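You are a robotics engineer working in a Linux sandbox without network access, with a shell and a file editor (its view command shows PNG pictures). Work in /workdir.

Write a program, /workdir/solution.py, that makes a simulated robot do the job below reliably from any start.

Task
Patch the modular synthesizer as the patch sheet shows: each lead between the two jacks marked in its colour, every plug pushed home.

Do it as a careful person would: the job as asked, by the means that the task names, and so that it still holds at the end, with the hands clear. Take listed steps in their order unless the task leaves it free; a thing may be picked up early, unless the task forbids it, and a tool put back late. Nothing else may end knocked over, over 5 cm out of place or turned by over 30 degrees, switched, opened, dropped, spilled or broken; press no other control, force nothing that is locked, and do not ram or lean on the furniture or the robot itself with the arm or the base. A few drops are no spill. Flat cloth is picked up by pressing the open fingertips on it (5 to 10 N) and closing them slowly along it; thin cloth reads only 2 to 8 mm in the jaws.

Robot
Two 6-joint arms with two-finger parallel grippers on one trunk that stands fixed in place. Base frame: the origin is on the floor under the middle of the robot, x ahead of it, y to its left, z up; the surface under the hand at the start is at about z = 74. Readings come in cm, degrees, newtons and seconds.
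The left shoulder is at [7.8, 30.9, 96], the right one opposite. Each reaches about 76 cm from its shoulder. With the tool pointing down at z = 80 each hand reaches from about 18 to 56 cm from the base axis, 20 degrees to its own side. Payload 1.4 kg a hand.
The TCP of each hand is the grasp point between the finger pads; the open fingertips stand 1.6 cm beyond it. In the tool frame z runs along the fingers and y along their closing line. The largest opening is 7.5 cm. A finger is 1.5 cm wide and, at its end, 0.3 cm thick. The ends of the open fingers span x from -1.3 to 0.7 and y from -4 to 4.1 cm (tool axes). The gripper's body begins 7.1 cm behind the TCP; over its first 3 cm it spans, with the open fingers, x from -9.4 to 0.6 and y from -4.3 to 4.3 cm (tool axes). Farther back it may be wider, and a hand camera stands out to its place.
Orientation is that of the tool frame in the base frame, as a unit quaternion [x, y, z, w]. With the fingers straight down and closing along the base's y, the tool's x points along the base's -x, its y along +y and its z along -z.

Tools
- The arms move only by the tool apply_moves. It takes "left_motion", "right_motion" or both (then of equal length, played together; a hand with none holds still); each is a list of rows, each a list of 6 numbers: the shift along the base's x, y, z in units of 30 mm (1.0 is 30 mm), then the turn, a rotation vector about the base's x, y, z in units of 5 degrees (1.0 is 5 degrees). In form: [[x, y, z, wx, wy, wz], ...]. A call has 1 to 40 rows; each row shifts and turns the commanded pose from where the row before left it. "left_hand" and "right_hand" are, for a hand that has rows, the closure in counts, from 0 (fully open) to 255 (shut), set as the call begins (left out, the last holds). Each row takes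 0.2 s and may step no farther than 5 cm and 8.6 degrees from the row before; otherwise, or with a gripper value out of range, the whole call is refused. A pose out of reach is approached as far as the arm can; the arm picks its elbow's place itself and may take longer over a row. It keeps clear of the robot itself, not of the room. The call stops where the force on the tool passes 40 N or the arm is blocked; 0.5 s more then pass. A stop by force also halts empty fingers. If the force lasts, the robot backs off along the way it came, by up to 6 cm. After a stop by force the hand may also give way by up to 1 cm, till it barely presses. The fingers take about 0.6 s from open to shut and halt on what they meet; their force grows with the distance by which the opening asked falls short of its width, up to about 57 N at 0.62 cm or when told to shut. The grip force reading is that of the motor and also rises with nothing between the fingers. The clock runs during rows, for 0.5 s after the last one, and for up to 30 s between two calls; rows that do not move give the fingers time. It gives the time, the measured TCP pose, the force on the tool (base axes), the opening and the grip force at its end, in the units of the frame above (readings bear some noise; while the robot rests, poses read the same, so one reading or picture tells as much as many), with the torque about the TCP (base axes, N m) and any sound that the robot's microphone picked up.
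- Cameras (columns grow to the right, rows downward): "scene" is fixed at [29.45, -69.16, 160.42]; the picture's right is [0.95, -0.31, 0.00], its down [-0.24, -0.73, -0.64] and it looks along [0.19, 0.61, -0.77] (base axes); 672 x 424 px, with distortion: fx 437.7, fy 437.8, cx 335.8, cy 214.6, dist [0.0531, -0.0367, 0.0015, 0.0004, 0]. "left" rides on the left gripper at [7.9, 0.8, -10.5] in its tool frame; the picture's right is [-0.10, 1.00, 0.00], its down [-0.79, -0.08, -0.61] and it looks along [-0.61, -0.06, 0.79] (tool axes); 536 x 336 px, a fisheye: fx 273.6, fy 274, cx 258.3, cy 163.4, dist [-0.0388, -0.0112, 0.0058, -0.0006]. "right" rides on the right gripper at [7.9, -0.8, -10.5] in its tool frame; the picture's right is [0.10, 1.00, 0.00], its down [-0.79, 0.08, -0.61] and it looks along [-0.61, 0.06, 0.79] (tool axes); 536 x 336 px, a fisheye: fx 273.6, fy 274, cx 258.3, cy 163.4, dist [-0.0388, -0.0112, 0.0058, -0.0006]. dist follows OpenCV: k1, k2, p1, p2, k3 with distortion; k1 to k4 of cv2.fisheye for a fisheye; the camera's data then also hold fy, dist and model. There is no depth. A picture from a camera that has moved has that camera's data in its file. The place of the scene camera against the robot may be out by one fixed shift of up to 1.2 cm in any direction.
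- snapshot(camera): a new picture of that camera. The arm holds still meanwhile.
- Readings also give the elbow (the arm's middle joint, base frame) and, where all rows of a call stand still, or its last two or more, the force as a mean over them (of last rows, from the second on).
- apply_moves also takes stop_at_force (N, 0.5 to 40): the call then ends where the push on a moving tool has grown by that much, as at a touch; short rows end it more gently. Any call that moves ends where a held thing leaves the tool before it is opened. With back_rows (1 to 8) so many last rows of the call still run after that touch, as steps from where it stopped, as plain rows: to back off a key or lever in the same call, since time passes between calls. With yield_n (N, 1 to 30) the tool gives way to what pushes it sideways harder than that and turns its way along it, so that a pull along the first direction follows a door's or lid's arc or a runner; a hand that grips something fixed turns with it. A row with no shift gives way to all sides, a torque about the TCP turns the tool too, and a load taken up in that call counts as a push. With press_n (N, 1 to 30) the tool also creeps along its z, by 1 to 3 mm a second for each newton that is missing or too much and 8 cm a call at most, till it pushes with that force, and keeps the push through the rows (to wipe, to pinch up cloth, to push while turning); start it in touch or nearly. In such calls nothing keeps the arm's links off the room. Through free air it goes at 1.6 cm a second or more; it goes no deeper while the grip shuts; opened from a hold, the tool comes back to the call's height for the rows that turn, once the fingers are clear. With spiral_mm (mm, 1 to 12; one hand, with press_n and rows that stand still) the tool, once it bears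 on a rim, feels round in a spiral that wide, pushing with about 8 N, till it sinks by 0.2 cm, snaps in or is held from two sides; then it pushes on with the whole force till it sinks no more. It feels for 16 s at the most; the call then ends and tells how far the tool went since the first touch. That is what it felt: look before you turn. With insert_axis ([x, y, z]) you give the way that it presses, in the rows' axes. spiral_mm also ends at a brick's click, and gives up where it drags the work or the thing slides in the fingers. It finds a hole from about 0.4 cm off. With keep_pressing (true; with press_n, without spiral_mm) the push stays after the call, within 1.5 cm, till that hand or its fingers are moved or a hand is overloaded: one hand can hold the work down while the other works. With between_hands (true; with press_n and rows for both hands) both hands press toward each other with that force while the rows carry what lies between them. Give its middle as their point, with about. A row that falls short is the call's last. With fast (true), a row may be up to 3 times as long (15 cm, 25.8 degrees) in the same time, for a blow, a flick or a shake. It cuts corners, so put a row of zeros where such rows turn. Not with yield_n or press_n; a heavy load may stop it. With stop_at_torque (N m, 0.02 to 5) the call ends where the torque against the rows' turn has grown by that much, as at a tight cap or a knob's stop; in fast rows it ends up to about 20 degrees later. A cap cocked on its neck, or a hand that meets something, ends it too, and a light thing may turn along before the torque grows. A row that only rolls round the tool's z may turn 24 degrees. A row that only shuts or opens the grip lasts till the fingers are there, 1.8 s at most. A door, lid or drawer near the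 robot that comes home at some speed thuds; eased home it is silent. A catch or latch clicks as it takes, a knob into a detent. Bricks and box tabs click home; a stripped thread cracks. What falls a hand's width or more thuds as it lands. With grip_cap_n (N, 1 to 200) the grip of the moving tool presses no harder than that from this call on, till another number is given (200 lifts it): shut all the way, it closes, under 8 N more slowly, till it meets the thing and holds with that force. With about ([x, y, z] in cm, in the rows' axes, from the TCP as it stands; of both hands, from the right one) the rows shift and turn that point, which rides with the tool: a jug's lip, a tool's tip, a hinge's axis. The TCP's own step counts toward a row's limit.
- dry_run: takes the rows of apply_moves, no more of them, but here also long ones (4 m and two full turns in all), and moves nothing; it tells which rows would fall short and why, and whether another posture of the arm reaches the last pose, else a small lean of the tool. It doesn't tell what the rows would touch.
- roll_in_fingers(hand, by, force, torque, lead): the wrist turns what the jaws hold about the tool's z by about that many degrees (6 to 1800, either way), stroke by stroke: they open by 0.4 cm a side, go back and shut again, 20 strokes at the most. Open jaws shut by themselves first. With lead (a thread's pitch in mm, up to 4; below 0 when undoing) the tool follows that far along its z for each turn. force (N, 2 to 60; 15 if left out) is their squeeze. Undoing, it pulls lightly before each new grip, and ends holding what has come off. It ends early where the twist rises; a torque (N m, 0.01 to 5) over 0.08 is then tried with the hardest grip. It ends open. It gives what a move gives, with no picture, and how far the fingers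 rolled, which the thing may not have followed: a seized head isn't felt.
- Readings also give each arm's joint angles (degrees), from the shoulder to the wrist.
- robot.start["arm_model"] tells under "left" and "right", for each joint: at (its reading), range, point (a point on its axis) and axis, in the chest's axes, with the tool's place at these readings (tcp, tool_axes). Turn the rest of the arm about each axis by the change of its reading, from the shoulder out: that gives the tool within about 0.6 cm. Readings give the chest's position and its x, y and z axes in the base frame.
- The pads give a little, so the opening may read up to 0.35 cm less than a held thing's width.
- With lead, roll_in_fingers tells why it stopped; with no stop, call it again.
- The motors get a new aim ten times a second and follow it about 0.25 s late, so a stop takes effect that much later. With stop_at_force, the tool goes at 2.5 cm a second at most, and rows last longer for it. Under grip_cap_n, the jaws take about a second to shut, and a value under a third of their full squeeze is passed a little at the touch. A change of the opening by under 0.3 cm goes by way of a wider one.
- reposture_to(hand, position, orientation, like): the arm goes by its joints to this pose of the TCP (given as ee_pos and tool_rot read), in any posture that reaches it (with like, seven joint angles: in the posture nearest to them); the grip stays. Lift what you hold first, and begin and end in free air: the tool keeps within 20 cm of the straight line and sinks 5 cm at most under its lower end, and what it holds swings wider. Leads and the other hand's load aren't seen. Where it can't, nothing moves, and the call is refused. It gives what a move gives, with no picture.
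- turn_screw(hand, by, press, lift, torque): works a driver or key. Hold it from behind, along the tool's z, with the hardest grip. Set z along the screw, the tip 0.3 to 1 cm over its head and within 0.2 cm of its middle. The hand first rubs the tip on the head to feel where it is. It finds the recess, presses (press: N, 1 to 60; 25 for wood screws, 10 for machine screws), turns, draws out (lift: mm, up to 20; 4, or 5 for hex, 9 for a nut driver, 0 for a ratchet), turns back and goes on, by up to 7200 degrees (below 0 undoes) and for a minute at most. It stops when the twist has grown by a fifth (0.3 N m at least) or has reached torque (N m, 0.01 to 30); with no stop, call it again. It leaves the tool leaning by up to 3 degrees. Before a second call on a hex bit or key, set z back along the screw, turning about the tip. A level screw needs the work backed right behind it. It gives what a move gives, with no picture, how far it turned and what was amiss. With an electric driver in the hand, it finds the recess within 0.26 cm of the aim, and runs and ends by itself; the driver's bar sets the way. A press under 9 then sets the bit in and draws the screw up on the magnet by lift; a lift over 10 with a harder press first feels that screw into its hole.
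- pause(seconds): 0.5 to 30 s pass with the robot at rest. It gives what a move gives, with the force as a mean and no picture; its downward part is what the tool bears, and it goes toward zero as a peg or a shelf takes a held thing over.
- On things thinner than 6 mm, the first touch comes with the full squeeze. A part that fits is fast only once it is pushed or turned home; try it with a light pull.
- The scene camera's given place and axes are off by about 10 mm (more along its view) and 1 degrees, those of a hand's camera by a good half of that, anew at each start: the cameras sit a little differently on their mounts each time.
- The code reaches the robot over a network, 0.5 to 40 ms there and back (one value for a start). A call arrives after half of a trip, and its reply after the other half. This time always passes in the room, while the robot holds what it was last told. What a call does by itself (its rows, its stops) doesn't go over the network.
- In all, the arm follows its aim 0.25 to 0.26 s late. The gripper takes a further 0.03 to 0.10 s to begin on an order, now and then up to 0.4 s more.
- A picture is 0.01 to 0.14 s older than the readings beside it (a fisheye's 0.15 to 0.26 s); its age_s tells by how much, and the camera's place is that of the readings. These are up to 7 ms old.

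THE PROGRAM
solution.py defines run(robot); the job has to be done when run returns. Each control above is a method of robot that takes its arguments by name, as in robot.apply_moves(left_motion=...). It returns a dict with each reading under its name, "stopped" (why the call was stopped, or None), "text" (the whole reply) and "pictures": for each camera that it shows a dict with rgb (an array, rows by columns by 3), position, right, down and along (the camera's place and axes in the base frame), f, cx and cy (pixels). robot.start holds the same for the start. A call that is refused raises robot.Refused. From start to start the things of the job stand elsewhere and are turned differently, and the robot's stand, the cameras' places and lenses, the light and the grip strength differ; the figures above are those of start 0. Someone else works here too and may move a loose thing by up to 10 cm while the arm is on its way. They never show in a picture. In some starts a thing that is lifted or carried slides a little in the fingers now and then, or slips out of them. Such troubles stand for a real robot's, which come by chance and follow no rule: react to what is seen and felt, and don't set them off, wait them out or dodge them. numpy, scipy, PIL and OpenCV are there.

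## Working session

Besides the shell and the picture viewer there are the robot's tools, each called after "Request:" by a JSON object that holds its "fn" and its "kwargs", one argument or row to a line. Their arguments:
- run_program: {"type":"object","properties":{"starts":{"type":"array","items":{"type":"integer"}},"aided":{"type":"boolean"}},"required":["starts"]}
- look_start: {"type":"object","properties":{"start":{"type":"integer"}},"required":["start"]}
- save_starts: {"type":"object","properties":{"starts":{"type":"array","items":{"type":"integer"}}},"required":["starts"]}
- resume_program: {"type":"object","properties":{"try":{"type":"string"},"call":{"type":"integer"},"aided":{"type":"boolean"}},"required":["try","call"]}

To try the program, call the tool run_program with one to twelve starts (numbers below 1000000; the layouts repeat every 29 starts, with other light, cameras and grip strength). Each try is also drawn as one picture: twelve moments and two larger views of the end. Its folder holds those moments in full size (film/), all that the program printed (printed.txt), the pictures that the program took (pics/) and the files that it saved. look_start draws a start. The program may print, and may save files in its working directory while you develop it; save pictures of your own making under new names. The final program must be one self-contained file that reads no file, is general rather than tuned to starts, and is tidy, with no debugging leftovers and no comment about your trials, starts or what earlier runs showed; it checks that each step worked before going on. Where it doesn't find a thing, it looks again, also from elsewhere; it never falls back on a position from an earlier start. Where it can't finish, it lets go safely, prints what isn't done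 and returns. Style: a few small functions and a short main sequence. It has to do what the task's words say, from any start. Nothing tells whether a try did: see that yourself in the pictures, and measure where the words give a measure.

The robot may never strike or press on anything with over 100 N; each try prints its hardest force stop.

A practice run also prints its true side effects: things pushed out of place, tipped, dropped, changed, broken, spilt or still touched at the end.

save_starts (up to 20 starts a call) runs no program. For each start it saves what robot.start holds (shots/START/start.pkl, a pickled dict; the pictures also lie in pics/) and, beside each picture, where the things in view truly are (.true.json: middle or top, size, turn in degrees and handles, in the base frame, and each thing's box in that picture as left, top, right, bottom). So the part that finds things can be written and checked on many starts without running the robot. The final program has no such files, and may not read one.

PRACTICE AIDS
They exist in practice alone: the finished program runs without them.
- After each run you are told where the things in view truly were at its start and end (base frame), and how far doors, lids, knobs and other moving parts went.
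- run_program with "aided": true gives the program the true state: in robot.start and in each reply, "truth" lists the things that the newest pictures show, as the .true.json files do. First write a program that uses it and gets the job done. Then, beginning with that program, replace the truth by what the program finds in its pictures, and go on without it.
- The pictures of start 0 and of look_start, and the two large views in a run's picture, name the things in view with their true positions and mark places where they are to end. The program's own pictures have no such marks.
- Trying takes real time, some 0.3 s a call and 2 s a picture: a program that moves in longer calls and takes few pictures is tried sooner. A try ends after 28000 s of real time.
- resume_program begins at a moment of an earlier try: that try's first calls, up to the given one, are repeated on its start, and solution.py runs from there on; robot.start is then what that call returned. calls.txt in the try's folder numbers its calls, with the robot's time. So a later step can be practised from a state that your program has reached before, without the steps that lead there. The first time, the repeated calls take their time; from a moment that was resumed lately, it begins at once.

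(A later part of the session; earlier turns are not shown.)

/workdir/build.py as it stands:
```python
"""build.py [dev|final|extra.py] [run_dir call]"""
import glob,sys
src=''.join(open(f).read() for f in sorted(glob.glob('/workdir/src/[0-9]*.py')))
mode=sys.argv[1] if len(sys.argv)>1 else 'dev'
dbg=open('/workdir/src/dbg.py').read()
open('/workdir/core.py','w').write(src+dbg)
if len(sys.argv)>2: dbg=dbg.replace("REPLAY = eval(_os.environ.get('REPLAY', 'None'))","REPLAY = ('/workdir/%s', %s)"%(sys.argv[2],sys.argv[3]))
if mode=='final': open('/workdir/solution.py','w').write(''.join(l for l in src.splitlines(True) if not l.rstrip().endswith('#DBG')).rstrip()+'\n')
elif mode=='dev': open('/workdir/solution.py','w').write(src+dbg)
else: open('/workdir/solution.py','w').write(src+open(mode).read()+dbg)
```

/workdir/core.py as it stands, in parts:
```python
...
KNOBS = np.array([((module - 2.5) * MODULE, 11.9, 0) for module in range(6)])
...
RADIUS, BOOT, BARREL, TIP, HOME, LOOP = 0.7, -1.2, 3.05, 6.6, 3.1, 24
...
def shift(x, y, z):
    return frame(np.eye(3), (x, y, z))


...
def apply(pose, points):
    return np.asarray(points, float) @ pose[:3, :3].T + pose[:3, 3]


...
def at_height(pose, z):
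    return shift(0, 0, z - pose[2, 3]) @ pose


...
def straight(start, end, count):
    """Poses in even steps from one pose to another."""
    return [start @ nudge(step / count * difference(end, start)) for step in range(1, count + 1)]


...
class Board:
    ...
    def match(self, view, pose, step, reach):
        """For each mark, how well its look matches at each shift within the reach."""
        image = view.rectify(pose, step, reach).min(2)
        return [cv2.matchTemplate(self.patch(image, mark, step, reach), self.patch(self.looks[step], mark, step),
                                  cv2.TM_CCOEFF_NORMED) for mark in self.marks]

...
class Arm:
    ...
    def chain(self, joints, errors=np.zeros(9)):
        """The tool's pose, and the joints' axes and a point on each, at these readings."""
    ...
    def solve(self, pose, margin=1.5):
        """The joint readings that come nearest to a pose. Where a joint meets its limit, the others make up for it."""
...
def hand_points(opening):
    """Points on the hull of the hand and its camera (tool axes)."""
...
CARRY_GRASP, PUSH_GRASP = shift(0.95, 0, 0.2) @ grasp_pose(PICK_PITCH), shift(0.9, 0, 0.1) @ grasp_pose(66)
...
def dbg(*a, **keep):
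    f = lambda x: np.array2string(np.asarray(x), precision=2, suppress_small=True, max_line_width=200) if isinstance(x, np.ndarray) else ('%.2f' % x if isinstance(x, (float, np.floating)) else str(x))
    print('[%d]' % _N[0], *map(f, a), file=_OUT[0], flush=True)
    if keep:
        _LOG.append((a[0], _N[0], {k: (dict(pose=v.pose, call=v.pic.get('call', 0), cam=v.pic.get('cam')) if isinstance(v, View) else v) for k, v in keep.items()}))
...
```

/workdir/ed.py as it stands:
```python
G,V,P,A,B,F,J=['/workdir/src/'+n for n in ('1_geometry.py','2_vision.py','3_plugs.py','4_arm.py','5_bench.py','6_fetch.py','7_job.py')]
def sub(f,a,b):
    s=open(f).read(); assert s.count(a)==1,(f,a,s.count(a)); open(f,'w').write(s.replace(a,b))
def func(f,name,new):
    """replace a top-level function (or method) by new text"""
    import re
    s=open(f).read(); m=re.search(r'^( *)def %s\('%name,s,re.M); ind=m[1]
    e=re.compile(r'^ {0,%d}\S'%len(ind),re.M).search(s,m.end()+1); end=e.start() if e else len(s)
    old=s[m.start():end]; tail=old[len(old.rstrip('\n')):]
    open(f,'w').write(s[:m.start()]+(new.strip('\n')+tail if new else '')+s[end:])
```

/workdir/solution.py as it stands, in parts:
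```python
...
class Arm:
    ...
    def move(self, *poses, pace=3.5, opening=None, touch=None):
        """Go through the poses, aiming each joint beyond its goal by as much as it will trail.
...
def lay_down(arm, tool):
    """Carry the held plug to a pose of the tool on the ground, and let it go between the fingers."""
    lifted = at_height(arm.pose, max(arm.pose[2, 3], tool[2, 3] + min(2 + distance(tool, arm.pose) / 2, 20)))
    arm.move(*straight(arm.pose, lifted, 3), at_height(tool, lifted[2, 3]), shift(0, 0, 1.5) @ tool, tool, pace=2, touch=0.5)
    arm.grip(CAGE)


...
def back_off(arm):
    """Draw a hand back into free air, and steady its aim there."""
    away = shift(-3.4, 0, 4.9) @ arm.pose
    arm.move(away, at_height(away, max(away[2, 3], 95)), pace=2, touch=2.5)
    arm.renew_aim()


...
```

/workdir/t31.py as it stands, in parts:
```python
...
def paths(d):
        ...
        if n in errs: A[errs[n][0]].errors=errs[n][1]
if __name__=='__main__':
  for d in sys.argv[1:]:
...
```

```bash
cd /workdir; for s in 428 424 408; do echo "== $s"; grep -E "FORCED|HOME|TROUBLE|relay|twist |plan " runs/046_start$s/dbg.txt | grep -v '\[\]$' | cut -c1-130 | head -24; done; python3 - <<'E'
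import glob,re,numpy as np
for run in ('045','046'):
    out=[]
    for d in sorted(glob.glob(f'/workdir/runs/{run}_*')):
        last=None; pend=None; prevn=None
        for l in open(d+'/dbg.txt'):
            m=re.match(r'\[(\d+)\] plan \[(.*?)\] (\S+)',l)
            if m and m[1]!=prevn:
                prevn=m[1]; p=np.r_[np.array(m[2].split(),float),float(m[3])]
                if pend is not None: out.append((d[-3:],col,pend.round(0)[[0,1,3]].tolist(),(p-pend).round(1)[[0,1,3]].tolist())); pend=None
                last=p
            if 'TROUBLE the' in l and 'has not gone' in l: pend=last; col=l.split()[3]
    print(run, len(out), 'mean shift %.1f, mean turn %.0f'%(np.mean([np.hypot(*o[3][:2]) for o in out]), np.mean([abs(o[3][2]) for o in out])))
    print('; '.join('%s %s %s>%s'%o for o in out if o[1] in('yellow','blue')))
E
```

```text
== 428
[15] plan [ 8.4 22.9 75.6] 0.03 [(156, 'left', 2, 0, (-5, 0)), (219, 'left', 4, 0, (-5, 0))]
[34] FORCED
[34] TROUBLE the yellow plug has not gone into its jack
[48] plan [ 8.07 22.25 75.6 ] 9.22 [(226, 'left', 2, 0, (-10, -15)), (288, 'left', 4, 0, (-10, -15))]
[85] HOME yellow 2
[88] plan [ 6.45 26.06 75.6 ] 25.21 [(229, 'left', 4, 0, (0, 0))]
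[105] FORCED
[105] TROUBLE the yellow plug has not gone into its jack
[119] plan [ 6.17 25.37 75.6 ] 28.21 [(280, 'left', 4, 0, (0, -8))]
[147] HOME yellow 4
[150] twist left [np.float64(10.0), np.float64(-0.0), np.float64(-10.0), np.float64(-20.0), np.float64(-30.0), np.float64(-40.0), 
[172] plan [  8.61 -24.18  75.6 ] -2.10 [(197, 'right', 13, 45, (0, 0)), (310, 'left', 9, 0, (0, 0)), (156, 'left', 13, 0, (0, 0))
[193] FORCED
[193] TROUBLE the blue plug has not gone into its jack
[208] plan [  4.75 -29.23  75.6 ] -1.28 [(230, 'right', 13, 45, (0, 0)), (397, 'left', 9, 0, (0, 0)), (239, 'left', 13, 0, (0, 0))
[234] HOME blue 13
[237] plan [  4.39 -24.1   75.6 ] 3.30 [(327, 'left', 9, 0, (10, 0))]
[237] relay right margin 0.30 along 0 yaw 0 roll 30 pitch -15 twist -35 [42.27  1.57 75.6 ] 3.30
[244] TROUBLE the fingers missed the blue plug
[255] plan [  7.05 -28.27  75.6 ] -14.19 [(340, 'left', 9, 0, (0, 0))]
[255] relay right margin 0.30 along 1 yaw 0 roll 30 pitch -15 twist 0 [45.16 -2.44 75.6 ] -14.19
[262] TROUBLE the fingers missed the blue plug
[273] plan [  7.05 -28.27  75.6 ] -13.90 [(340, 'left', 9, 0, (0, 0))]
[273] relay right margin 0.30 along 1 yaw 0 roll 30 pitch 0 twist 0 [45.16 -2.44 75.6 ] -13.90
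== 424
[15] plan [ 7.92 23.91 75.6 ] -1.20 [(152, 'left', 2, 0, (0, 0)), (215, 'left', 4, 0, (0, 0))]
[34] FORCED
[34] TROUBLE the yellow plug has not gone into its jack
[48] plan [ 4.36 30.73 75.6 ] 4.51 [(244, 'left', 2, 0, (0, 0)), (312, 'left', 4, 0, (0, 0))]
[75] HOME yellow 2
[78] plan [ 7.05 27.96 75.6 ] 11.23 [(245, 'left', 4, 0, (0, 0))]
[78] relay left margin 0.30 along 4 yaw 0 roll -30 pitch 20 twist 0 [43.06 41.75 75.6 ] 11.23
[87] TROUBLE the fingers missed the yellow plug
[96] plan [ 7.05 27.96 75.6 ] 22.20 [(295, 'left', 4, 0, (0, 0))]
[96] relay left margin 0.30 along 0 yaw 0 roll -20 pitch -15 twist 0 [43.06 41.75 75.6 ] 22.20
[123] FORCED
[123] TROUBLE the yellow plug has not gone into its jack
[137] plan [ 8.2  27.25 75.6 ] 52.32 [(321, 'left', 4, 0, (0, -30))]
[167] HOME yellow 4
[170] twist left [np.float64(10.0), np.float64(-0.0), np.float64(-10.0), np.float64(-20.0), np.float64(-30.0), np.float64(-40.0), 
[192] plan [  7.94 -24.54  75.6 ] 0.06 [(173, 'right', 13, 20, (0, 0)), (312, 'left', 9, 0, (0, 0)), (157, 'left', 13, 0, (0, 0))]
[215] FORCED
[215] TROUBLE the blue plug has not gone into its jack
[230] plan [  7.58 -23.6   75.6 ] -17.14 [(181, 'right', 13, 20, (0, 15)), (369, 'left', 9, 0, (0, 15)), (215, 'left', 13, 0, (0, 
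[259] HOME blue 13
[262] plan [  6.69 -26.34  75.6 ] -36.41 [(340, 'left', 9, 0, (0, 15))]
[285] FORCED
[285] TROUBLE the blue plug has not gone into its jack
[300] plan [  7.31 -24.65  75.6 ] -43.71 [(402, 'left', 9, 0, (-5, 30))]
== 408
[15] plan [ 8.59 24.4  75.6 ] -0.44 [(157, 'left', 2, 0, (0, 0)), (221, 'left', 4, 0, (0, 0))]
[35] FORCED
[35] TROUBLE the yellow plug has not gone into its jack
[49] plan [ 7.97 23.94 75.6 ] 9.81 [(217, 'left', 2, 0, (0, -15)), (281, 'left', 4, 0, (0, -15))]
[78] HOME yellow 2
[81] plan [ 6.06 26.86 75.6 ] 21.86 [(234, 'left', 4, 0, (0, 0))]
[103] FORCED
[103] TROUBLE the yellow plug has not gone into its jack
[117] plan [ 5.37 26.45 75.6 ] 25.53 [(280, 'left', 4, 0, (0, 0))]
[144] HOME yellow 4
[147] twist left [np.float64(10.0), np.float64(-0.0), np.float64(-10.0), np.float64(-20.0), np.float64(-30.0), np.float64(-40.0), 
[175] plan [  9.19 -23.91  75.6 ] 3.30 [(359, 'right', 9, 55, (0, 0)), (161, 'right', 13, 10, (0, 0)), (308, 'left', 9, 0, (0, 0))
[194] FORCED
[194] TROUBLE the blue plug has not gone into its jack
[209] plan [  8.75 -28.05  75.6 ] -5.34 [(391, 'right', 9, 55, (0, 0)), (190, 'right', 13, 10, (0, 0)), (390, 'left', 9, 0, (0, 0)
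[209] relay right margin 0.30 along 0 yaw 0 roll 10 pitch 0 twist 0 [ 36.67 -14.32  75.6 ] -5.34
[271] TROUBLE the hand cannot bring a plug to its jack
[287] plan [  8.01 -28.51  75.6 ] -31.78 [(444, 'right', 9, 55, (0, 0)), (242, 'right', 13, 10, (0, 0)), (343, 'left', 9, 0, (0, 0
[314] HOME blue 13
[318] plan [  8.6  -26.03  75.6 ] -36.47 [(390, 'right', 9, 55, (0, 15)), (339, 'left', 9, 0, (0, 15))]
[340] FORCED
[340] TROUBLE the blue plug has not gone into its jack
[355] plan [  8.44 -24.41  75.6 ] -49.85 [(392, 'right', 9, 55, (0, 30)), (391, 'left', 9, 0, (0, 30))]
[393] HOME blue 9
045 48 mean shift 1.2, mean turn 12
315 yellow [5.0, 28.0, 36.0]>[-0.0, -0.5, 6.3]; 408 yellow [9.0, 24.0, -0.0]>[-2.6, 3.9, 5.6]; 415 yellow [3.0, 24.0, -1.0]>[-0.3, -0.6, 10.2]; 415 yellow [2.0, 28.0, 34.0]>[-0.3, -0.3, 2.0]; 415 blue [4.0, -25.0, -3.0]>[0.3, 1.2, -21.1]; 417 yellow [5.0, 27.0, 32.0]>[-0.4, -0.1, 2.0]; 417 blue [-1.0, -24.0, 5.0]>[0.5, 1.4, -30.5]; 421 blue [2.0, -24.0, -31.0]>[0.7, 1.3, -8.4]; 424 blue [8.0, -25.0, -0.0]>[-0.2, 0.4, -26.0]; 424 blue [3.0, -25.0, -38.0]>[0.6, 2.0, -18.2]; 425 yellow [4.0, 24.0, -4.0]>[0.2, 0.4, 7.7]; 425 blue [5.0, -23.0, 1.0]>[0.2, 1.4, -22.6]; 426 yellow [5.0, 24.0, -5.0]>[-0.5, -0.2, 15.8]; 426 yellow [-18.0, 17.0, 113.0]>[-1.2, 0.4, -25.8]; 427 yellow [4.0, 25.0, 20.0]>[-0.4, -0.1, -1.4]; 428 yellow [4.0, 24.0, 28.0]>[-0.6, -1.0, -1.3]; 428 blue [9.0, -24.0, -2.0]>[-0.0, 0.9, -21.1]
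046 23 mean shift 2.1, mean turn 13
315 yellow [3.0, 24.0, -0.0]>[2.4, -2.4, 45.1]; 315 yellow [1.0, 26.0, 40.0]>[0.2, -0.7, 13.4]; 315 blue [-3.0, -23.0, -0.0]>[-0.0, 0.8, -17.9]; 315 blue [-2.0, -27.0, -46.0]>[0.9, 1.0, -9.8]; 408 yellow [9.0, 24.0, -0.0]>[-0.6, -0.5, 10.2]; 408 yellow [6.0, 27.0, 22.0]>[-0.7, -0.4, 3.7]; 408 blue [9.0, -24.0, 3.0]>[-0.3, 2.0, -41.0]; 408 blue [9.0, -26.0, -36.0]>[-0.2, 1.6, -13.4]; 415 yellow [3.0, 24.0, -1.0]>[-0.4, -0.6, 5.0]; 415 yellow [5.0, 28.0, 28.0]>[-0.3, 0.1, 4.8]; 415 blue [4.0, -25.0, -4.0]>[-0.2, 0.7, -20.5]; 415 blue [3.0, -28.0, -44.0]>[1.1, 1.7, -19.4]; 417 yellow [4.0, 24.0, -0.0]>[-0.5, -0.4, 7.1]; 417 yellow [5.0, 28.0, 33.0]>[0.0, -0.4, 2.2]; 417 blue [-1.0, -24.0, 5.0]>[0.8, -5.1, -13.7]; 417 blue [-4.0, -23.0, -87.0]>[-0.1, 1.1, -0.1]; 424 yellow [8.0, 24.0, -1.0]>[-3.6, 6.8, 5.7]; 424 yellow [4.0, 21.0, 22.0]>[3.9, 6.7, 30.1]; 424 blue [8.0, -25.0, 0.0]>[-0.4, 0.9, -17.2]; 424 blue [7.0, -26.0, -36.0]>[0.6, 1.7, -7.3]; 428 yellow [8.0, 23.0, 0.0]>[-0.3, -0.6, 9.2]; 428 yellow [6.0, 26.0, 25.0]>[-0.3, -0.7, 3.0]; 428 blue [9.0, -24.0, -2.0]>[-3.9, -5.1, 0.8]
```

```bash
cd /workdir && cp src_045/*.py src/ && python3 build.py final && cat > t112.py <<'E'
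"""plug tip's clearance to the knobs and case on the lay-backs of run 045, for variants of the route"""
from t31 import *
import glob
from multiprocessing import Pool
PL=np.array([(x,0,0) for x in np.linspace(0,TIP,8)])
def clear(b,a,poses):
    worst=99; q=a.solve(poses[0])
    for p in poses[1:]:
        g=a.solve(p)
        for j in np.linspace(q,g,15):
            t=a.chain(j,a.errors)[0]
            pts=np.vstack([apply(inv(b.panel)@t@inv(CARRY_GRASP),PL),apply(inv(b.panel)@t,hand_points(1.3))])
            kn=min(np.max([np.hypot(pts[:,0]-k[0],pts[:,1]-k[1])-0.9,pts[:,2]-1.6],axis=0).min() for k in KNOBS)
            worst=min(worst,kn)
        q=g
    return worst
def one(d):
    forced=[int(l[1:l.index(']')]) for l in open(d+'/dbg.txt') if 'FORCED' in l]; out=[]
    for n,b,a,P in paths(d):
        if n-3 in forced:
            s,tool=P[0],P[-1]
            if tool[2,3]>80: tool=at_height(tool,76.8)
            r=[]
            for h,st in ((95,0),(95,1),(97,1),(99,0),(99,1)):
                s2=at_height(s,h); up=at_height(tool,h)
                r.append(clear(b,a,[s2,*(straight(s2,up,3) if st else [up]),shift(0,0,1.5)@tool]))
            out.append((d[-3:],n,round(s[2,3]),np.round(r,1).tolist()))
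    return out
if __name__=='__main__':
    o=sum(Pool(2).map(one,sorted(glob.glob('runs/045_*'))),[])
    print(len(o))
    for x in sorted(o,key=lambda x:x[3][0])[:14]: print(*x)
    print(np.min([x[3] for x in o],0))
E
time python3 t112.py
```

```text
48
428 254 95 [0.4, 2.6, 4.1, 3.3, 4.8]
424 205 95 [0.6, 2.6, 4.2, 3.6, 5.2]
424 279 95 [0.8, 3.9, 5.5, 3.4, 6.4]
427 463 95 [0.8, 4.4, 6.1, 4.0, 7.7]
408 36 95 [0.9, 3.2, 4.5, 4.1, 4.5]
415 244 94 [1.2, 3.8, 5.4, 4.6, 5.4]
424 577 95 [1.7, 4.5, 6.2, 5.2, 7.4]
428 384 95 [1.7, 4.2, 5.5, 4.4, 7.0]
425 258 95 [1.8, 3.2, 3.2, 3.2, 3.2]
315 70 95 [2.1, 4.9, 6.4, 5.5, 6.3]
421 428 95 [2.1, 4.5, 5.9, 5.0, 7.3]
427 77 95 [2.1, 4.6, 5.9, 5.5, 5.9]
428 66 95 [2.1, 4.3, 4.7, 4.7, 4.7]
417 72 95 [2.2, 4.8, 5.9, 5.6, 5.9]
[0.4 2.6 3.2 3.2 3.2]
real	0m8.190s
user	0m15.407s
sys	0m0.238s
```

```bash
cd /workdir && python3 - <<'E'
from ed import *
sub(F,'''    arm.move(*straight(arm.pose, lifted, 3), at_height(tool, lifted[2, 3]), shift(0, 0, 1.5) @ tool, tool, pace=2, touch=0.5)
''','''    across = straight(lifted, at_height(tool, lifted[2, 3]), 3)
    arm.move(*straight(arm.pose, lifted, 3), *across, shift(0, 0, 1.5) @ tool, tool, pace=2, touch=0.5)
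''')
sub(F,'max(away[2, 3], 95)','max(away[2, 3], 96)')
E
python3 build.py final && python3 -c "import solution" && diff final_043.py solution.py; awk 'length>150' solution.py | wc -l; grep -c "dbg\|DBG" solution.py; cp solution.py final_047.py; rm -rf src_047; cp -r src src_047
```

```text
923c923,924
<     arm.move(*straight(arm.pose, lifted, 3), at_height(tool, lifted[2, 3]), shift(0, 0, 1.5) @ tool, tool, pace=2, touch=0.5)
---
>     across = straight(lifted, at_height(tool, lifted[2, 3]), 3)
>     arm.move(*straight(arm.pose, lifted, 3), *across, shift(0, 0, 1.5) @ tool, tool, pace=2, touch=0.5)
1003c1004
<     arm.move(away, at_height(away, max(away[2, 3], 95)), pace=2, touch=2.5)
---
>     arm.move(away, at_height(away, max(away[2, 3], 96)), pace=2, touch=2.5)
1035a1037,1042
> def firmly_held(held):
>     """Whether enough of the barrel is between the pads that a plug will not swivel or drop out when its tip is pushed about."""
>     along, _, height = inv(held)[:3, 3]
>     return along > -0.8 and height < 1.3
> 
> 
1060c1067
<     """Whether the held plug's tip stays where it is when the hand pushes it to either side."""
---
>     """Whether the held plug points into its jack, and its tip stays where it is when the hand pushes it to either side."""
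1065c1072
<     return arm.snapped or ends[0][1] - ends[1][1] < 0.9
---
>     return arm.snapped or ends[0][1] - ends[1][1] < 0.9 and (arm.pose @ held)[:3, 0] @ mouth[:3, 0] > np.cos(np.radians(12))
1070c1077
<     for lean in range(0, 15, 2):
---
>     for lean in range(0, 11, 2):
1101c1108
<     A miss tells how deep the rim seems to be. The aim is then varied, most in the way that the plug may tilt in the fingers.
---
>     A miss tells how deep the rim seems to be. If the plug is firmly held, the aim is then varied, most in the way that it may tilt.
1125a1133,1134
>         if not firmly_held(held):
>             break
0
0
```

Request:
{"fn": "run_program", "kwargs": {
  "starts": [452,453,454,455,456,457,458,459,460,461,462,463],
  "aided": false
}}

```text
start 452: the program ran to its end; ended at 865 s after 481 calls; force stops 0; side effects: none; picture: runs/047_start452/film.png
truly, at the start (base frame, cm): red patch lead middle [37.7, 48.8, 75.2]; red plug middle [52.3, 51.0, 75.6], turned -89.0 degrees; red plug middle [52.3, 46.9, 75.6], turned -89.0 degrees; blue patch lead middle [34.6, -10.8, 75.2]; blue plug middle [49.2, -8.5, 75.6], turned -89.0 degrees; blue plug middle [49.3, -12.7, 75.6], turned -89.0 degrees; yellow patch lead middle [37.8, 40.4, 75.2]; yellow plug middle [52.4, 42.6, 75.6], turned -89.0 degrees; yellow plug middle [52.4, 38.4, 75.6], turned -89.0 degrees; green patch lead middle [37.6, 57.2, 75.2]; green plug middle [52.2, 59.4, 75.6], turned -89.0 degrees; green plug middle [52.3, 55.3, 75.6], turned -89.0 degrees; purple patch lead middle [34.9, -27.6, 75.2]; purple plug middle [49.4, -25.3, 75.6], turned -89.0 degrees; purple plug middle [49.5, -29.5, 75.6], turned -89.0 degrees; orange patch lead middle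 [34.7, -19.2, 75.2]
truly, at the end (base frame, cm): red patch lead middle [38.7, 26.3, 88.7]; red plug middle [50.7, 24.7, 83.4], turned -41.0 degrees; red plug middle [50.1, 30.4, 83.4], turned -76.0 degrees; blue patch lead middle [41.8, 16.3, 88.1]; blue plug middle [52.5, 7.4, 83.4], turned -77.0 degrees; blue plug middle [50.4, 27.5, 83.4], turned -80.0 degrees; yellow patch lead middle [36.2, 15.8, 86.1]; yellow plug middle [48.1, 12.8, 80.7], turned -39.0 degrees; yellow plug middle [47.2, 21.4, 80.7], turned -82.0 degrees; green patch lead middle [39.8, 14.3, 88.4]; green plug middle [51.9, 13.1, 83.4], turned -67.0 degrees; green plug middle [51.6, 16.0, 83.4], turned -64.0 degrees; purple patch lead middle [37.4, 5.0, 85.5]; purple plug middle [49.3, 1.2, 80.7], turned -118.0 degrees; purple plug middle [48.4, 9.9, 80.7], turned -177.0 degrees; orange patch lead middle [41.4, 1.5, 87.7]
Every lead is patched and home.

start 453: the program ran to its end; ended at 1403 s after 719 calls; force stops 0; side effects: none; picture: runs/047_start453/film.png
truly, at the start (base frame, cm): red patch lead middle [31.5, 49.0, 75.2]; red plug middle [46.1, 51.1, 75.6], turned -90.0 degrees; red plug middle [46.1, 46.9, 75.6], turned -90.0 degrees; blue patch lead middle [33.3, -12.0, 75.2]; blue plug middle [47.8, -9.6, 75.6], turned -89.0 degrees; blue plug middle [47.9, -13.8, 75.6], turned -89.0 degrees; yellow patch lead middle [31.5, 40.6, 75.2]; yellow plug middle [46.1, 42.7, 75.6], turned -90.0 degrees; yellow plug middle [46.1, 38.5, 75.6], turned -90.0 degrees; green patch lead middle [31.5, 57.4, 75.2]; green plug middle [46.1, 59.5, 75.6], turned -90.0 degrees; green plug middle [46.1, 55.3, 75.6], turned -90.0 degrees; purple patch lead middle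 [33.7, -28.8, 75.2]; purple plug middle [48.2, -26.4, 75.6], turned -89.0 degrees; purple plug middle [48.3, -30.6, 75.6], turned -89.0 degrees; orange patch lead middle [33.5, -20.4, 75.2]
truly, at the end (base frame, cm): red patch lead middle [27.4, 26.9, 88.2]; red plug middle [39.2, 24.8, 83.4], turned -34.0 degrees; red plug middle [39.0, 30.6, 83.4], turned -80.0 degrees; blue patch lead middle [32.5, 12.9, 91.1]; blue plug middle [39.9, 7.4, 83.4], turned -92.0 degrees; blue plug middle [39.1, 27.7, 83.4], turned -87.0 degrees; yellow patch lead middle [24.6, 16.6, 87.1]; yellow plug middle [35.9, 13.1, 80.7], turned 104.0 degrees; yellow plug middle [35.6, 21.7, 80.7], turned -76.0 degrees; green patch lead middle [27.9, 16.3, 88.2]; green plug middle [39.7, 13.2, 83.4], turned -81.0 degrees; green plug middle [39.6, 16.1, 83.4], turned -80.0 degrees; purple patch lead middle [26.4, 5.7, 90.1]; purple plug middle [36.4, 1.5, 80.7], turned -90.0 degrees; purple plug middle [36.0, 10.1, 80.7], turned 63.0 degrees; orange patch lead middle [29.1, 3.6, 91.0]
the blue plug does not find its jack
the fingers missed the blue plug
the blue plug and its jack are not in sight
the blue plug has not gone into its jack
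the blue plug is not where it was
the blue plug and its jack are not in sight
Every lead is patched and home.

start 454: the program ran to its end; ended at 814 s after 444 calls; force stops 0; side effects: none; picture: runs/047_start454/film.png
truly, at the start (base frame, cm): red patch lead middle [32.2, 39.5, 75.2]; red plug middle [46.8, 41.1, 75.6], turned -92.0 degrees; red plug middle [46.7, 36.9, 75.6], turned -92.0 degrees; blue patch lead middle [33.7, -21.5, 75.2]; blue plug middle [48.2, -18.6, 75.6], turned -87.0 degrees; blue plug middle [48.4, -22.8, 75.6], turned -87.0 degrees; yellow patch lead middle [31.9, 31.1, 75.2]; yellow plug middle [46.5, 32.7, 75.6], turned -92.0 degrees; yellow plug middle [46.4, 28.5, 75.6], turned -92.0 degrees; green patch lead middle [32.5, 47.9, 75.2]; green plug middle [47.1, 49.5, 75.6], turned -92.0 degrees; green plug middle [47.0, 45.3, 75.6], turned -92.0 degrees; purple patch lead middle [34.6, -38.2, 75.2]; purple plug middle [49.0, -35.4, 75.6], turned -87.0 degrees; purple plug middle [49.3, -39.6, 75.6], turned -87.0 degrees; orange patch lead middle [34.1, -29.9, 75.2]
truly, at the end (base frame, cm): red patch lead middle [31.2, 16.9, 88.1]; red plug middle [43.0, 14.5, 83.4], turned -37.0 degrees; red plug middle [42.9, 20.3, 83.4], turned -87.0 degrees; blue patch lead middle [33.2, 7.0, 88.4]; blue plug middle [43.3, -2.9, 83.4], turned -104.0 degrees; blue plug middle [42.9, 17.4, 83.4], turned -144.0 degrees; yellow patch lead middle [28.2, 6.5, 87.2]; yellow plug middle [39.4, 2.8, 80.7], turned 104.0 degrees; yellow plug middle [39.3, 11.5, 80.7], turned -96.0 degrees; green patch lead middle [31.4, 6.2, 88.7]; green plug middle [43.2, 2.9, 83.4], turned -73.0 degrees; green plug middle [43.2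, 5.8, 83.4], turned -83.0 degrees; purple patch lead middle [28.7, -4.4, 88.2]; purple plug middle [39.7, -8.7, 80.7], turned -94.0 degrees; purple plug middle [39.5, -0.1, 80.7], turned 63.0 degrees; orange patch lead middle [31.6, -8.7, 87.9]
Every lead is patched and home.

start 455: the program ran to its end; ended at 786 s after 426 calls; force stops 0; side effects: none; picture: runs/047_start455/film.png
truly, at the start (base frame, cm): red patch lead middle [36.9, 54.0, 75.2]; red plug middle [51.5, 56.1, 75.6], turned -90.0 degrees; red plug middle [51.5, 51.9, 75.6], turned -90.0 degrees; blue patch lead middle [36.5, -5.6, 75.2]; blue plug middle [51.1, -3.5, 75.6], turned -90.0 degrees; blue plug middle [51.1, -7.7, 75.6], turned -90.0 degrees; yellow patch lead middle [36.9, 45.6, 75.2]; yellow plug middle [51.5, 47.7, 75.6], turned -90.0 degrees; yellow plug middle [51.5, 43.5, 75.6], turned -90.0 degrees; green patch lead middle [36.9, 62.4, 75.2]; green plug middle [51.5, 64.5, 75.6], turned -90.0 degrees; green plug middle [51.5, 60.3, 75.6], turned -90.0 degrees; purple patch lead middle [36.5, -22.4, 75.2]; purple plug middle [51.1, -20.3, 75.6], turned -90.0 degrees; purple plug middle [51.1, -24.5, 75.6], turned -90.0 degrees; orange patch lead middle [36.5, -14.0, 75.2]
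truly, at the end (base frame, cm): red patch lead middle [36.9, 30.6, 88.0]; red plug middle [48.9, 29.6, 83.4], turned -19.0 degrees; red plug middle [48.1, 35.3, 83.4], turned -85.0 degrees; blue patch lead middle [40.0, 21.0, 87.9]; blue plug middle [51.0, 12.3, 83.4], turned -68.0 degrees; blue plug middle [48.5, 32.4, 83.4], turned -111.0 degrees; yellow patch lead middle [34.6, 20.4, 85.9]; yellow plug middle [46.5, 17.6, 80.7], turned -47.0 degrees; yellow plug middle [45.5, 26.2, 80.7], turned -78.0 degrees; green patch lead middle [38.2, 19.1, 88.3]; green plug middle [50.3, 18.1, 83.4], turned -63.0 degrees; green plug middle [49.9, 20.9, 83.4], turned -72.0 degrees; purple patch lead middle [36.0, 9.4, 85.6]; purple plug middle [48.0, 6.1, 80.7], turned -115.0 degrees; purple plug middle [46.9, 14.7, 80.7], turned -135.0 degrees; orange patch lead middle [40.1, 5.6, 87.4]
Every lead is patched and home.

start 456: the program ran to its end; ended at 744 s after 413 calls; force stops 0; side effects: none; picture: runs/047_start456/film.png
truly, at the start (base frame, cm): red patch lead middle [31.3, 48.1, 75.2]; red plug middle [45.8, 50.4, 75.6], turned -89.0 degrees; red plug middle [45.9, 46.2, 75.6], turned -89.0 degrees; blue patch lead middle [33.2, -11.6, 75.2]; blue plug middle [47.9, -9.8, 75.6], turned -91.0 degrees; blue plug middle [47.8, -14.0, 75.6], turned -91.0 degrees; yellow patch lead middle [31.4, 39.7, 75.2]; yellow plug middle [45.9, 42.0, 75.6], turned -89.0 degrees; yellow plug middle [46.0, 37.8, 75.6], turned -89.0 degrees; green patch lead middle [31.2, 56.5, 75.2]; green plug middle [45.7, 58.8, 75.6], turned -89.0 degrees; green plug middle [45.8, 54.6, 75.6], turned -89.0 degrees; purple patch lead middle [32.8, -28.4,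 75.2]; purple plug middle [47.5, -26.6, 75.6], turned -91.0 degrees; purple plug middle [47.4, -30.8, 75.6], turned -91.0 degrees; orange patch lead middle [33.0, -20.0, 75.2]
truly, at the end (base frame, cm): red patch lead middle [32.4, 27.6, 88.3]; red plug middle [44.1, 24.7, 83.4], turned -34.0 degrees; red plug middle [44.3, 30.4, 83.4], turned -91.0 degrees; blue patch lead middle [34.0, 17.7, 88.2]; blue plug middle [43.5, 7.3, 83.4], turned -99.0 degrees; blue plug middle [44.2, 27.5, 83.4], turned -141.0 degrees; yellow patch lead middle [28.6, 17.9, 86.0]; yellow plug middle [40.0, 13.2, 80.7], turned -78.0 degrees; yellow plug middle [40.2, 21.9, 80.7], turned -87.0 degrees; green patch lead middle [31.9, 15.5, 88.8]; green plug middle [43.7, 13.1, 83.4], turned -87.0 degrees; green plug middle [43.8, 16.0, 83.4], turned -85.0 degrees; purple patch lead middle [28.2, 6.4, 85.8]; purple plug middle [39.6, 1.6, 80.7], turned -99.0 degrees; purple plug middle [39.9, 10.3, 80.7], turned -128.0 degrees; orange patch lead middle [31.6, 2.2, 87.4]
Every lead is patched and home.

start 457: the program ran to its end; ended at 845 s after 441 calls; force stops 0; side effects: none; picture: runs/047_start457/film.png
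truly, at the start (base frame, cm): red patch lead middle [31.5, 59.0, 75.2]; red plug middle [46.1, 61.1, 75.6], turned -90.0 degrees; red plug middle [46.1, 56.9, 75.6], turned -90.0 degrees; blue patch lead middle [34.2, -0.2, 75.2]; blue plug middle [48.9, 1.5, 75.6], turned -91.0 degrees; blue plug middle [48.8, -2.7, 75.6], turned -91.0 degrees; yellow patch lead middle [31.5, 50.6, 75.2]; yellow plug middle [46.1, 52.7, 75.6], turned -90.0 degrees; yellow plug middle [46.1, 48.5, 75.6], turned -90.0 degrees; green patch lead middle [31.5, 67.4, 75.2]; green plug middle [46.1, 69.5, 75.6], turned -90.0 degrees; green plug middle [46.1, 65.3, 75.6], turned -90.0 degrees; purple patch lead middle [33.8, -17.0, 75.2]; purple plug middle [48.4, -15.3, 75.6], turned -91.0 degrees; purple plug middle [48.3, -19.5, 75.6], turned -91.0 degrees; orange patch lead middle [34.0, -8.6, 75.2]
truly, at the end (base frame, cm): red patch lead middle [27.0, 37.3, 88.5]; red plug middle [38.9, 35.5, 83.4], turned -32.0 degrees; red plug middle [38.5, 41.2, 83.4], turned -85.0 degrees; blue patch lead middle [29.5, 27.5, 88.5]; blue plug middle [39.9, 18.1, 83.4], turned -84.0 degrees; blue plug middle [38.7, 38.3, 83.4], turned -126.0 degrees; yellow patch lead middle [24.4, 27.1, 87.3]; yellow plug middle [35.8, 23.7, 80.7], turned 125.0 degrees; yellow plug middle [35.3, 32.3, 80.8], turned -91.0 degrees; green patch lead middle [27.7, 26.6, 88.8]; green plug middle [39.6, 23.9, 83.4], turned -73.0 degrees; green plug middle [39.4, 26.8, 83.4], turned -88.0 degrees; purple patch lead middle [25.5, 16.0, 88.5]; purple plug middle [36.5, 12.1, 80.7], turned -108.0 degrees; purple plug middle [36.0, 20.8, 80.7], turned 61.0 degrees; orange patch lead middle [28.5, 11.9, 88.1]
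Every lead is patched and home.

start 458: the program ran to its end; ended at 844 s after 441 calls; force stops 0; side effects: none; picture: runs/047_start458/film.png
truly, at the start (base frame, cm): red patch lead middle [32.1, 59.1, 75.2]; red plug middle [46.7, 61.1, 75.6], turned -90.0 degrees; red plug middle [46.7, 56.9, 75.6], turned -90.0 degrees; blue patch lead middle [31.5, -0.6, 75.2]; blue plug middle [46.1, 1.5, 75.6], turned -90.0 degrees; blue plug middle [46.1, -2.7, 75.6], turned -90.0 degrees; yellow patch lead middle [32.0, 50.7, 75.2]; yellow plug middle [46.7, 52.7, 75.6], turned -90.0 degrees; yellow plug middle [46.6, 48.5, 75.6], turned -90.0 degrees; green patch lead middle [32.2, 67.5, 75.2]; green plug middle [46.8, 69.5, 75.6], turned -90.0 degrees; green plug middle [46.7, 65.3, 75.6], turned -90.0 degrees; purple patch lead middle [31.5, -17.4, 75.2]; purple plug middle [46.1, -15.3, 75.6], turned -90.0 degrees; purple plug middle [46.1, -19.5, 75.6], turned -90.0 degrees; orange patch lead middle [31.5, -9.0, 75.2]
truly, at the end (base frame, cm): red patch lead middle [30.8, 38.8, 88.7]; red plug middle [42.3, 35.5, 83.4], turned -39.0 degrees; red plug middle [42.8, 41.2, 83.4], turned -94.0 degrees; blue patch lead middle [31.9, 29.0, 88.7]; blue plug middle [40.9, 18.2, 83.4], turned -105.0 degrees; blue plug middle [42.5, 38.3, 83.4], turned -147.0 degrees; yellow patch lead middle [26.8, 28.8, 87.5]; yellow plug middle [37.6, 24.2, 80.7], turned 98.0 degrees; yellow plug middle [38.3, 32.9, 80.7], turned -83.0 degrees; green patch lead middle [29.8, 27.3, 89.5]; green plug middle [41.4, 23.9, 83.4], turned -69.0 degrees; green plug middle [41.6, 26.8, 83.4], turned -94.0 degrees; purple patch lead middle [26.1, 17.9,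 87.9]; purple plug middle [36.7, 12.7, 80.7], turned -99.0 degrees; purple plug middle [37.4, 21.3, 80.7], turned 57.0 degrees; orange patch lead middle [28.8, 13.7, 88.4]
Every lead is patched and home.

start 459: the program ran to its end; ended at 1349 s after 741 calls; force stops 1, the hardest at 40 N; side effects: none; picture: runs/047_start459/film.png
truly, at the start (base frame, cm): red patch lead middle [31.5, 49.0, 75.2]; red plug middle [46.1, 51.1, 75.6], turned -90.0 degrees; red plug middle [46.1, 46.9, 75.6], turned -90.0 degrees; blue patch lead middle [31.0, -11.4, 75.2]; blue plug middle [45.5, -8.7, 75.6], turned -88.0 degrees; blue plug middle [45.7, -12.9, 75.6], turned -88.0 degrees; yellow patch lead middle [31.5, 40.6, 75.2]; yellow plug middle [46.1, 42.7, 75.6], turned -90.0 degrees; yellow plug middle [46.1, 38.5, 75.6], turned -90.0 degrees; green patch lead middle [31.5, 57.4, 75.2]; green plug middle [46.1, 59.5, 75.6], turned -90.0 degrees; green plug middle [46.1, 55.3, 75.6], turned -90.0 degrees; purple patch lead middle [31.8, -28.2, 75.2]; purple plug middle [46.3, -25.5, 75.6], turned -88.0 degrees; purple plug middle [46.4, -29.6, 75.6], turned -88.0 degrees; orange patch lead middle [31.4, -19.8, 75.2]
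truly, at the end (base frame, cm): red patch lead middle [28.6, 28.8, 88.4]; red plug middle [40.3, 25.9, 83.4], turned -39.0 degrees; red plug middle [40.4, 31.7, 83.4], turned -92.0 degrees; blue patch lead middle [30.3, 18.6, 88.3]; blue plug middle [40.2, 8.5, 83.4], turned -87.0 degrees; blue plug middle [40.3, 28.8, 83.4], turned -138.0 degrees; yellow patch lead middle [26.9, 29.3, 78.2]; yellow plug middle [42.5, 35.2, 74.7], turned -88.0 degrees; yellow plug middle [36.5, 23.1, 80.8], turned -92.0 degrees; green patch lead middle [28.4, 17.0, 88.9]; green plug middle [40.2, 14.3, 83.4], turned -84.0 degrees; green plug middle [40.3, 17.2, 83.4], turned -90.0 degrees; purple patch lead middle [25.5, 7.3, 88.2]; purple plug middle [36.4, 2.8, 80.7], turned -94.0 degrees; purple plug middle [36.4, 11.4, 80.7], turned 58.0 degrees; orange patch lead middle [28.5, 2.4, 87.6]
no hand gets at a plug
the fingers missed the yellow plug
the fingers missed the yellow plug
the yellow plug is not where it was
the yellow plug is not where it was
no loose yellow plug is to be seen
the fingers missed the yellow plug
the fingers missed the yellow plug
the fingers missed the yellow plug
no loose yellow plug is to be seen
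the fingers missed the yellow plug
the left arm stopped short
no hand gets at a plug
no hand gets at a plug
no hand gets at a plug
no hand gets at a plug
no hand gets at a plug
no hand gets at a plug
Not patched: yellow

start 460: the program ran to its end; ended at 756 s after 409 calls; force stops 0; side effects: none; picture: runs/047_start460/film.png
truly, at the start (base frame, cm): red patch lead middle [36.5, 44.0, 75.2]; red plug middle [51.1, 46.1, 75.6], turned -90.0 degrees; red plug middle [51.1, 41.9, 75.6], turned -90.0 degrees; blue patch lead middle [36.5, -15.6, 75.2]; blue plug middle [51.1, -13.5, 75.6], turned -90.0 degrees; blue plug middle [51.1, -17.7, 75.6], turned -90.0 degrees; yellow patch lead middle [36.5, 35.6, 75.2]; yellow plug middle [51.1, 37.7, 75.6], turned -90.0 degrees; yellow plug middle [51.1, 33.5, 75.6], turned -90.0 degrees; green patch lead middle [36.5, 52.4, 75.2]; green plug middle [51.1, 54.5, 75.6], turned -90.0 degrees; green plug middle [51.1, 50.3, 75.6], turned -90.0 degrees; purple patch lead middle [36.5, -32.4, 75.2]; purple plug middle [51.1, -30.3, 75.6], turned -90.0 degrees; purple plug middle [51.1, -34.5, 75.6], turned -90.0 degrees; orange patch lead middle [36.5, -24.0, 75.2]
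truly, at the end (base frame, cm): red patch lead middle [39.0, 20.6, 87.9]; red plug middle [50.9, 19.7, 83.4], turned -4.0 degrees; red plug middle [50.1, 25.5, 83.4], turned -71.0 degrees; blue patch lead middle [42.2, 11.3, 87.9]; blue plug middle [53.2, 2.5, 83.4], turned -123.0 degrees; blue plug middle [50.5, 22.6, 83.4], turned -109.0 degrees; yellow patch lead middle [36.7, 10.5, 85.7]; yellow plug middle [48.7, 7.7, 80.7], turned -44.0 degrees; yellow plug middle [47.5, 16.3, 80.7], turned -82.0 degrees; green patch lead middle [40.6, 7.5, 87.8]; green plug middle [52.4, 8.2, 83.4], turned -16.0 degrees; green plug middle [52.0, 11.1, 83.4], turned -52.0 degrees; purple patch lead middle [38.2, -0.5, 85.4]; purple plug middle [50.2, -3.8, 80.7], turned -115.0 degrees; purple plug middle [49.1, 4.8, 80.7], turned -156.0 degrees; orange patch lead middle [42.3, -3.5, 87.5]
Every lead is patched and home.

start 461: the program ran to its end; ended at 814 s after 458 calls; force stops 0; side effects: none; picture: runs/047_start461/film.png
truly, at the start (base frame, cm): red patch lead middle [36.5, 44.0, 75.2]; red plug middle [51.1, 46.1, 75.6], turned -90.0 degrees; red plug middle [51.1, 41.9, 75.6], turned -90.0 degrees; blue patch lead middle [36.0, -17.1, 75.2]; blue plug middle [50.5, -14.4, 75.6], turned -87.0 degrees; blue plug middle [50.7, -18.6, 75.6], turned -87.0 degrees; yellow patch lead middle [36.5, 35.6, 75.2]; yellow plug middle [51.1, 37.7, 75.6], turned -90.0 degrees; yellow plug middle [51.1, 33.5, 75.6], turned -90.0 degrees; green patch lead middle [36.5, 52.4, 75.2]; green plug middle [51.1, 54.5, 75.6], turned -90.0 degrees; green plug middle [51.1, 50.3, 75.6], turned -90.0 degrees; purple patch lead middle [36.8, -33.9, 75.2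]; purple plug middle [51.2, -31.2, 75.6], turned -87.0 degrees; purple plug middle [51.4, -35.4, 75.6], turned -87.0 degrees; orange patch lead middle [36.4, -25.5, 75.2]
truly, at the end (base frame, cm): red patch lead middle [38.5, 22.9, 88.1]; red plug middle [50.1, 20.0, 83.4], turned -19.0 degrees; red plug middle [50.3, 25.8, 83.4], turned -87.0 degrees; blue patch lead middle [40.0, 13.2, 88.1]; blue plug middle [49.4, 2.6, 83.4], turned -117.0 degrees; blue plug middle [50.2, 22.9, 83.4], turned -138.0 degrees; yellow patch lead middle [34.6, 13.5, 86.1]; yellow plug middle [45.8, 8.6, 80.7], turned -75.0 degrees; yellow plug middle [46.2, 17.2, 80.7], turned -90.0 degrees; green patch lead middle [37.8, 10.3, 87.8]; green plug middle [49.6, 8.4, 83.4], turned -23.0 degrees; green plug middle [49.7, 11.3, 83.4], turned -74.0 degrees; purple patch lead middle [34.0, 2.1, 85.4]; purple plug middle [45.4, -3.0, 80.7], turned -114.0 degrees; purple plug middle [45.7, 5.6, 80.7], turned -161.0 degrees; orange patch lead middle [37.5, -2.1, 87.4]
Every lead is patched and home.

start 462: the program ran to its end; ended at 905 s after 481 calls; force stops 0; side effects: none; picture: runs/047_start462/film.png
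truly, at the start (base frame, cm): red patch lead middle [31.5, 59.0, 75.2]; red plug middle [46.1, 61.1, 75.6], turned -90.0 degrees; red plug middle [46.1, 56.9, 75.6], turned -90.0 degrees; blue patch lead middle [30.9, -1.8, 75.2]; blue plug middle [45.5, 0.2, 75.6], turned -90.0 degrees; blue plug middle [45.5, -4.0, 75.6], turned -90.0 degrees; yellow patch lead middle [31.5, 50.6, 75.2]; yellow plug middle [46.1, 52.7, 75.6], turned -90.0 degrees; yellow plug middle [46.1, 48.5, 75.6], turned -90.0 degrees; green patch lead middle [31.5, 67.4, 75.2]; green plug middle [46.1, 69.5, 75.6], turned -90.0 degrees; green plug middle [46.1, 65.3, 75.6], turned -90.0 degrees; purple patch lead middle [30.8, -18.6, 75.2]; purple plug middle [45.4, -16.6, 75.6], turned -90.0 degrees; purple plug middle [45.4, -20.8, 75.6], turned -90.0 degrees; orange patch lead middle [30.8, -10.2, 75.2]
truly, at the end (base frame, cm): red patch lead middle [37.5, 39.1, 88.6]; red plug middle [49.0, 35.4, 83.4], turned -47.0 degrees; red plug middle [49.4, 41.1, 83.4], turned -91.0 degrees; blue patch lead middle [38.7, 28.8, 88.1]; blue plug middle [47.8, 18.0, 83.4], turned -91.0 degrees; blue plug middle [49.2, 38.2, 83.4], turned -129.0 degrees; yellow patch lead middle [33.2, 29.0, 86.0]; yellow plug middle [44.4, 24.0, 80.7], turned -68.0 degrees; yellow plug middle [45.0, 32.7, 80.7], turned -93.0 degrees; green patch lead middle [36.4, 25.9, 88.0]; green plug middle [48.2, 23.8, 83.4], turned -35.0 degrees; green plug middle [48.4, 26.7, 83.4], turned -80.0 degrees; purple patch lead middle [32.4, 17.8, 85.6]; purple plug middle [43.6, 12.5, 80.7], turned -109.0 degrees; purple plug middle [44.2, 21.1, 80.7], turned -141.0 degrees; orange patch lead middle [35.6, 13.2, 88.2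]
the green plug does not find its jack
Every lead is patched and home.

start 463: the program ran to its end; ended at 881 s after 462 calls; force stops 0; side effects: none; picture: runs/047_start463/film.png
truly, at the start (base frame, cm): red patch lead middle [32.0, 60.2, 75.2]; red plug middle [46.8, 61.1, 75.6], turned -95.0 degrees; red plug middle [46.4, 56.9, 75.6], turned -95.0 degrees; blue patch lead middle [33.4, -0.3, 75.2]; blue plug middle [48.1, 0.8, 75.6], turned -94.0 degrees; blue plug middle [47.8, -3.4, 75.6], turned -94.0 degrees; yellow patch lead middle [31.4, 51.8, 75.2]; yellow plug middle [46.1, 52.7, 75.6], turned -95.0 degrees; yellow plug middle [45.8, 48.5, 75.6], turned -95.0 degrees; green patch lead middle [32.7, 68.5, 75.2]; green plug middle [47.4, 69.5, 75.6], turned -95.0 degrees; green plug middle [47.1, 65.3, 75.6], turned -95.0 degrees; purple patch lead middle [32.3, -17.1, 75.2]; purple plug middle [47.0, -16.0, 75.6], turned -94.0 degrees; purple plug middle [46.7, -20.2, 75.6], turned -94.0 degrees; orange patch lead middle [32.8, -8.7, 75.2]
truly, at the end (base frame, cm): red patch lead middle [30.8, 38.5, 88.5]; red plug middle [42.4, 35.4, 83.4], turned -37.0 degrees; red plug middle [42.6, 41.2, 83.4], turned -84.0 degrees; blue patch lead middle [32.3, 28.4, 88.5]; blue plug middle [41.9, 18.1, 83.5], turned -90.0 degrees; blue plug middle [42.5, 38.3, 83.4], turned -141.0 degrees; yellow patch lead middle [27.3, 28.0, 87.4]; yellow plug middle [38.3, 23.9, 80.7], turned 101.0 degrees; yellow plug middle [38.6, 32.6, 80.7], turned -93.0 degrees; green patch lead middle [30.4, 27.2, 89.0]; green plug middle [42.1, 23.8, 83.4], turned -80.0 degrees; green plug middle [42.2, 26.7, 83.4], turned -90.0 degrees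; purple patch lead middle [27.4, 17.3, 88.6]; purple plug middle [38.0, 12.4, 80.7], turned -91.0 degrees; purple plug middle [38.3, 21.0, 80.7], turned 72.0 degrees; orange patch lead middle [30.0, 12.9, 88.1]
Every lead is patched and home.
```

```bash
cd /workdir; ls -la solution.py final_047.py; cmp solution.py final_047.py && echo same; ls runs | tail -15; ls runs/047_start459; cat runs/047_start459/printed.txt | tail -60
```

```text
-rw-r--r-- 1 agent agent 66879 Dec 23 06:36 final_047.py
-rw-r--r-- 1 agent agent 66879 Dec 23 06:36 solution.py
same
046_start417
046_start424
046_start428
047_start452
047_start453
047_start454
047_start455
047_start456
047_start457
047_start458
047_start459
047_start460
047_start461
047_start462
047_start463
calls.txt
film
film.png
pics
printed.txt
solution.py
no hand gets at a plug
the fingers missed the yellow plug
the fingers missed the yellow plug
the yellow plug is not where it was
the yellow plug is not where it was
no loose yellow plug is to be seen
the fingers missed the yellow plug
the fingers missed the yellow plug
the fingers missed the yellow plug
no loose yellow plug is to be seen
the fingers missed the yellow plug
the left arm stopped short
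no hand gets at a plug
no hand gets at a plug
no hand gets at a plug
no hand gets at a plug
no hand gets at a plug
no hand gets at a plug
Not patched: yellow
```

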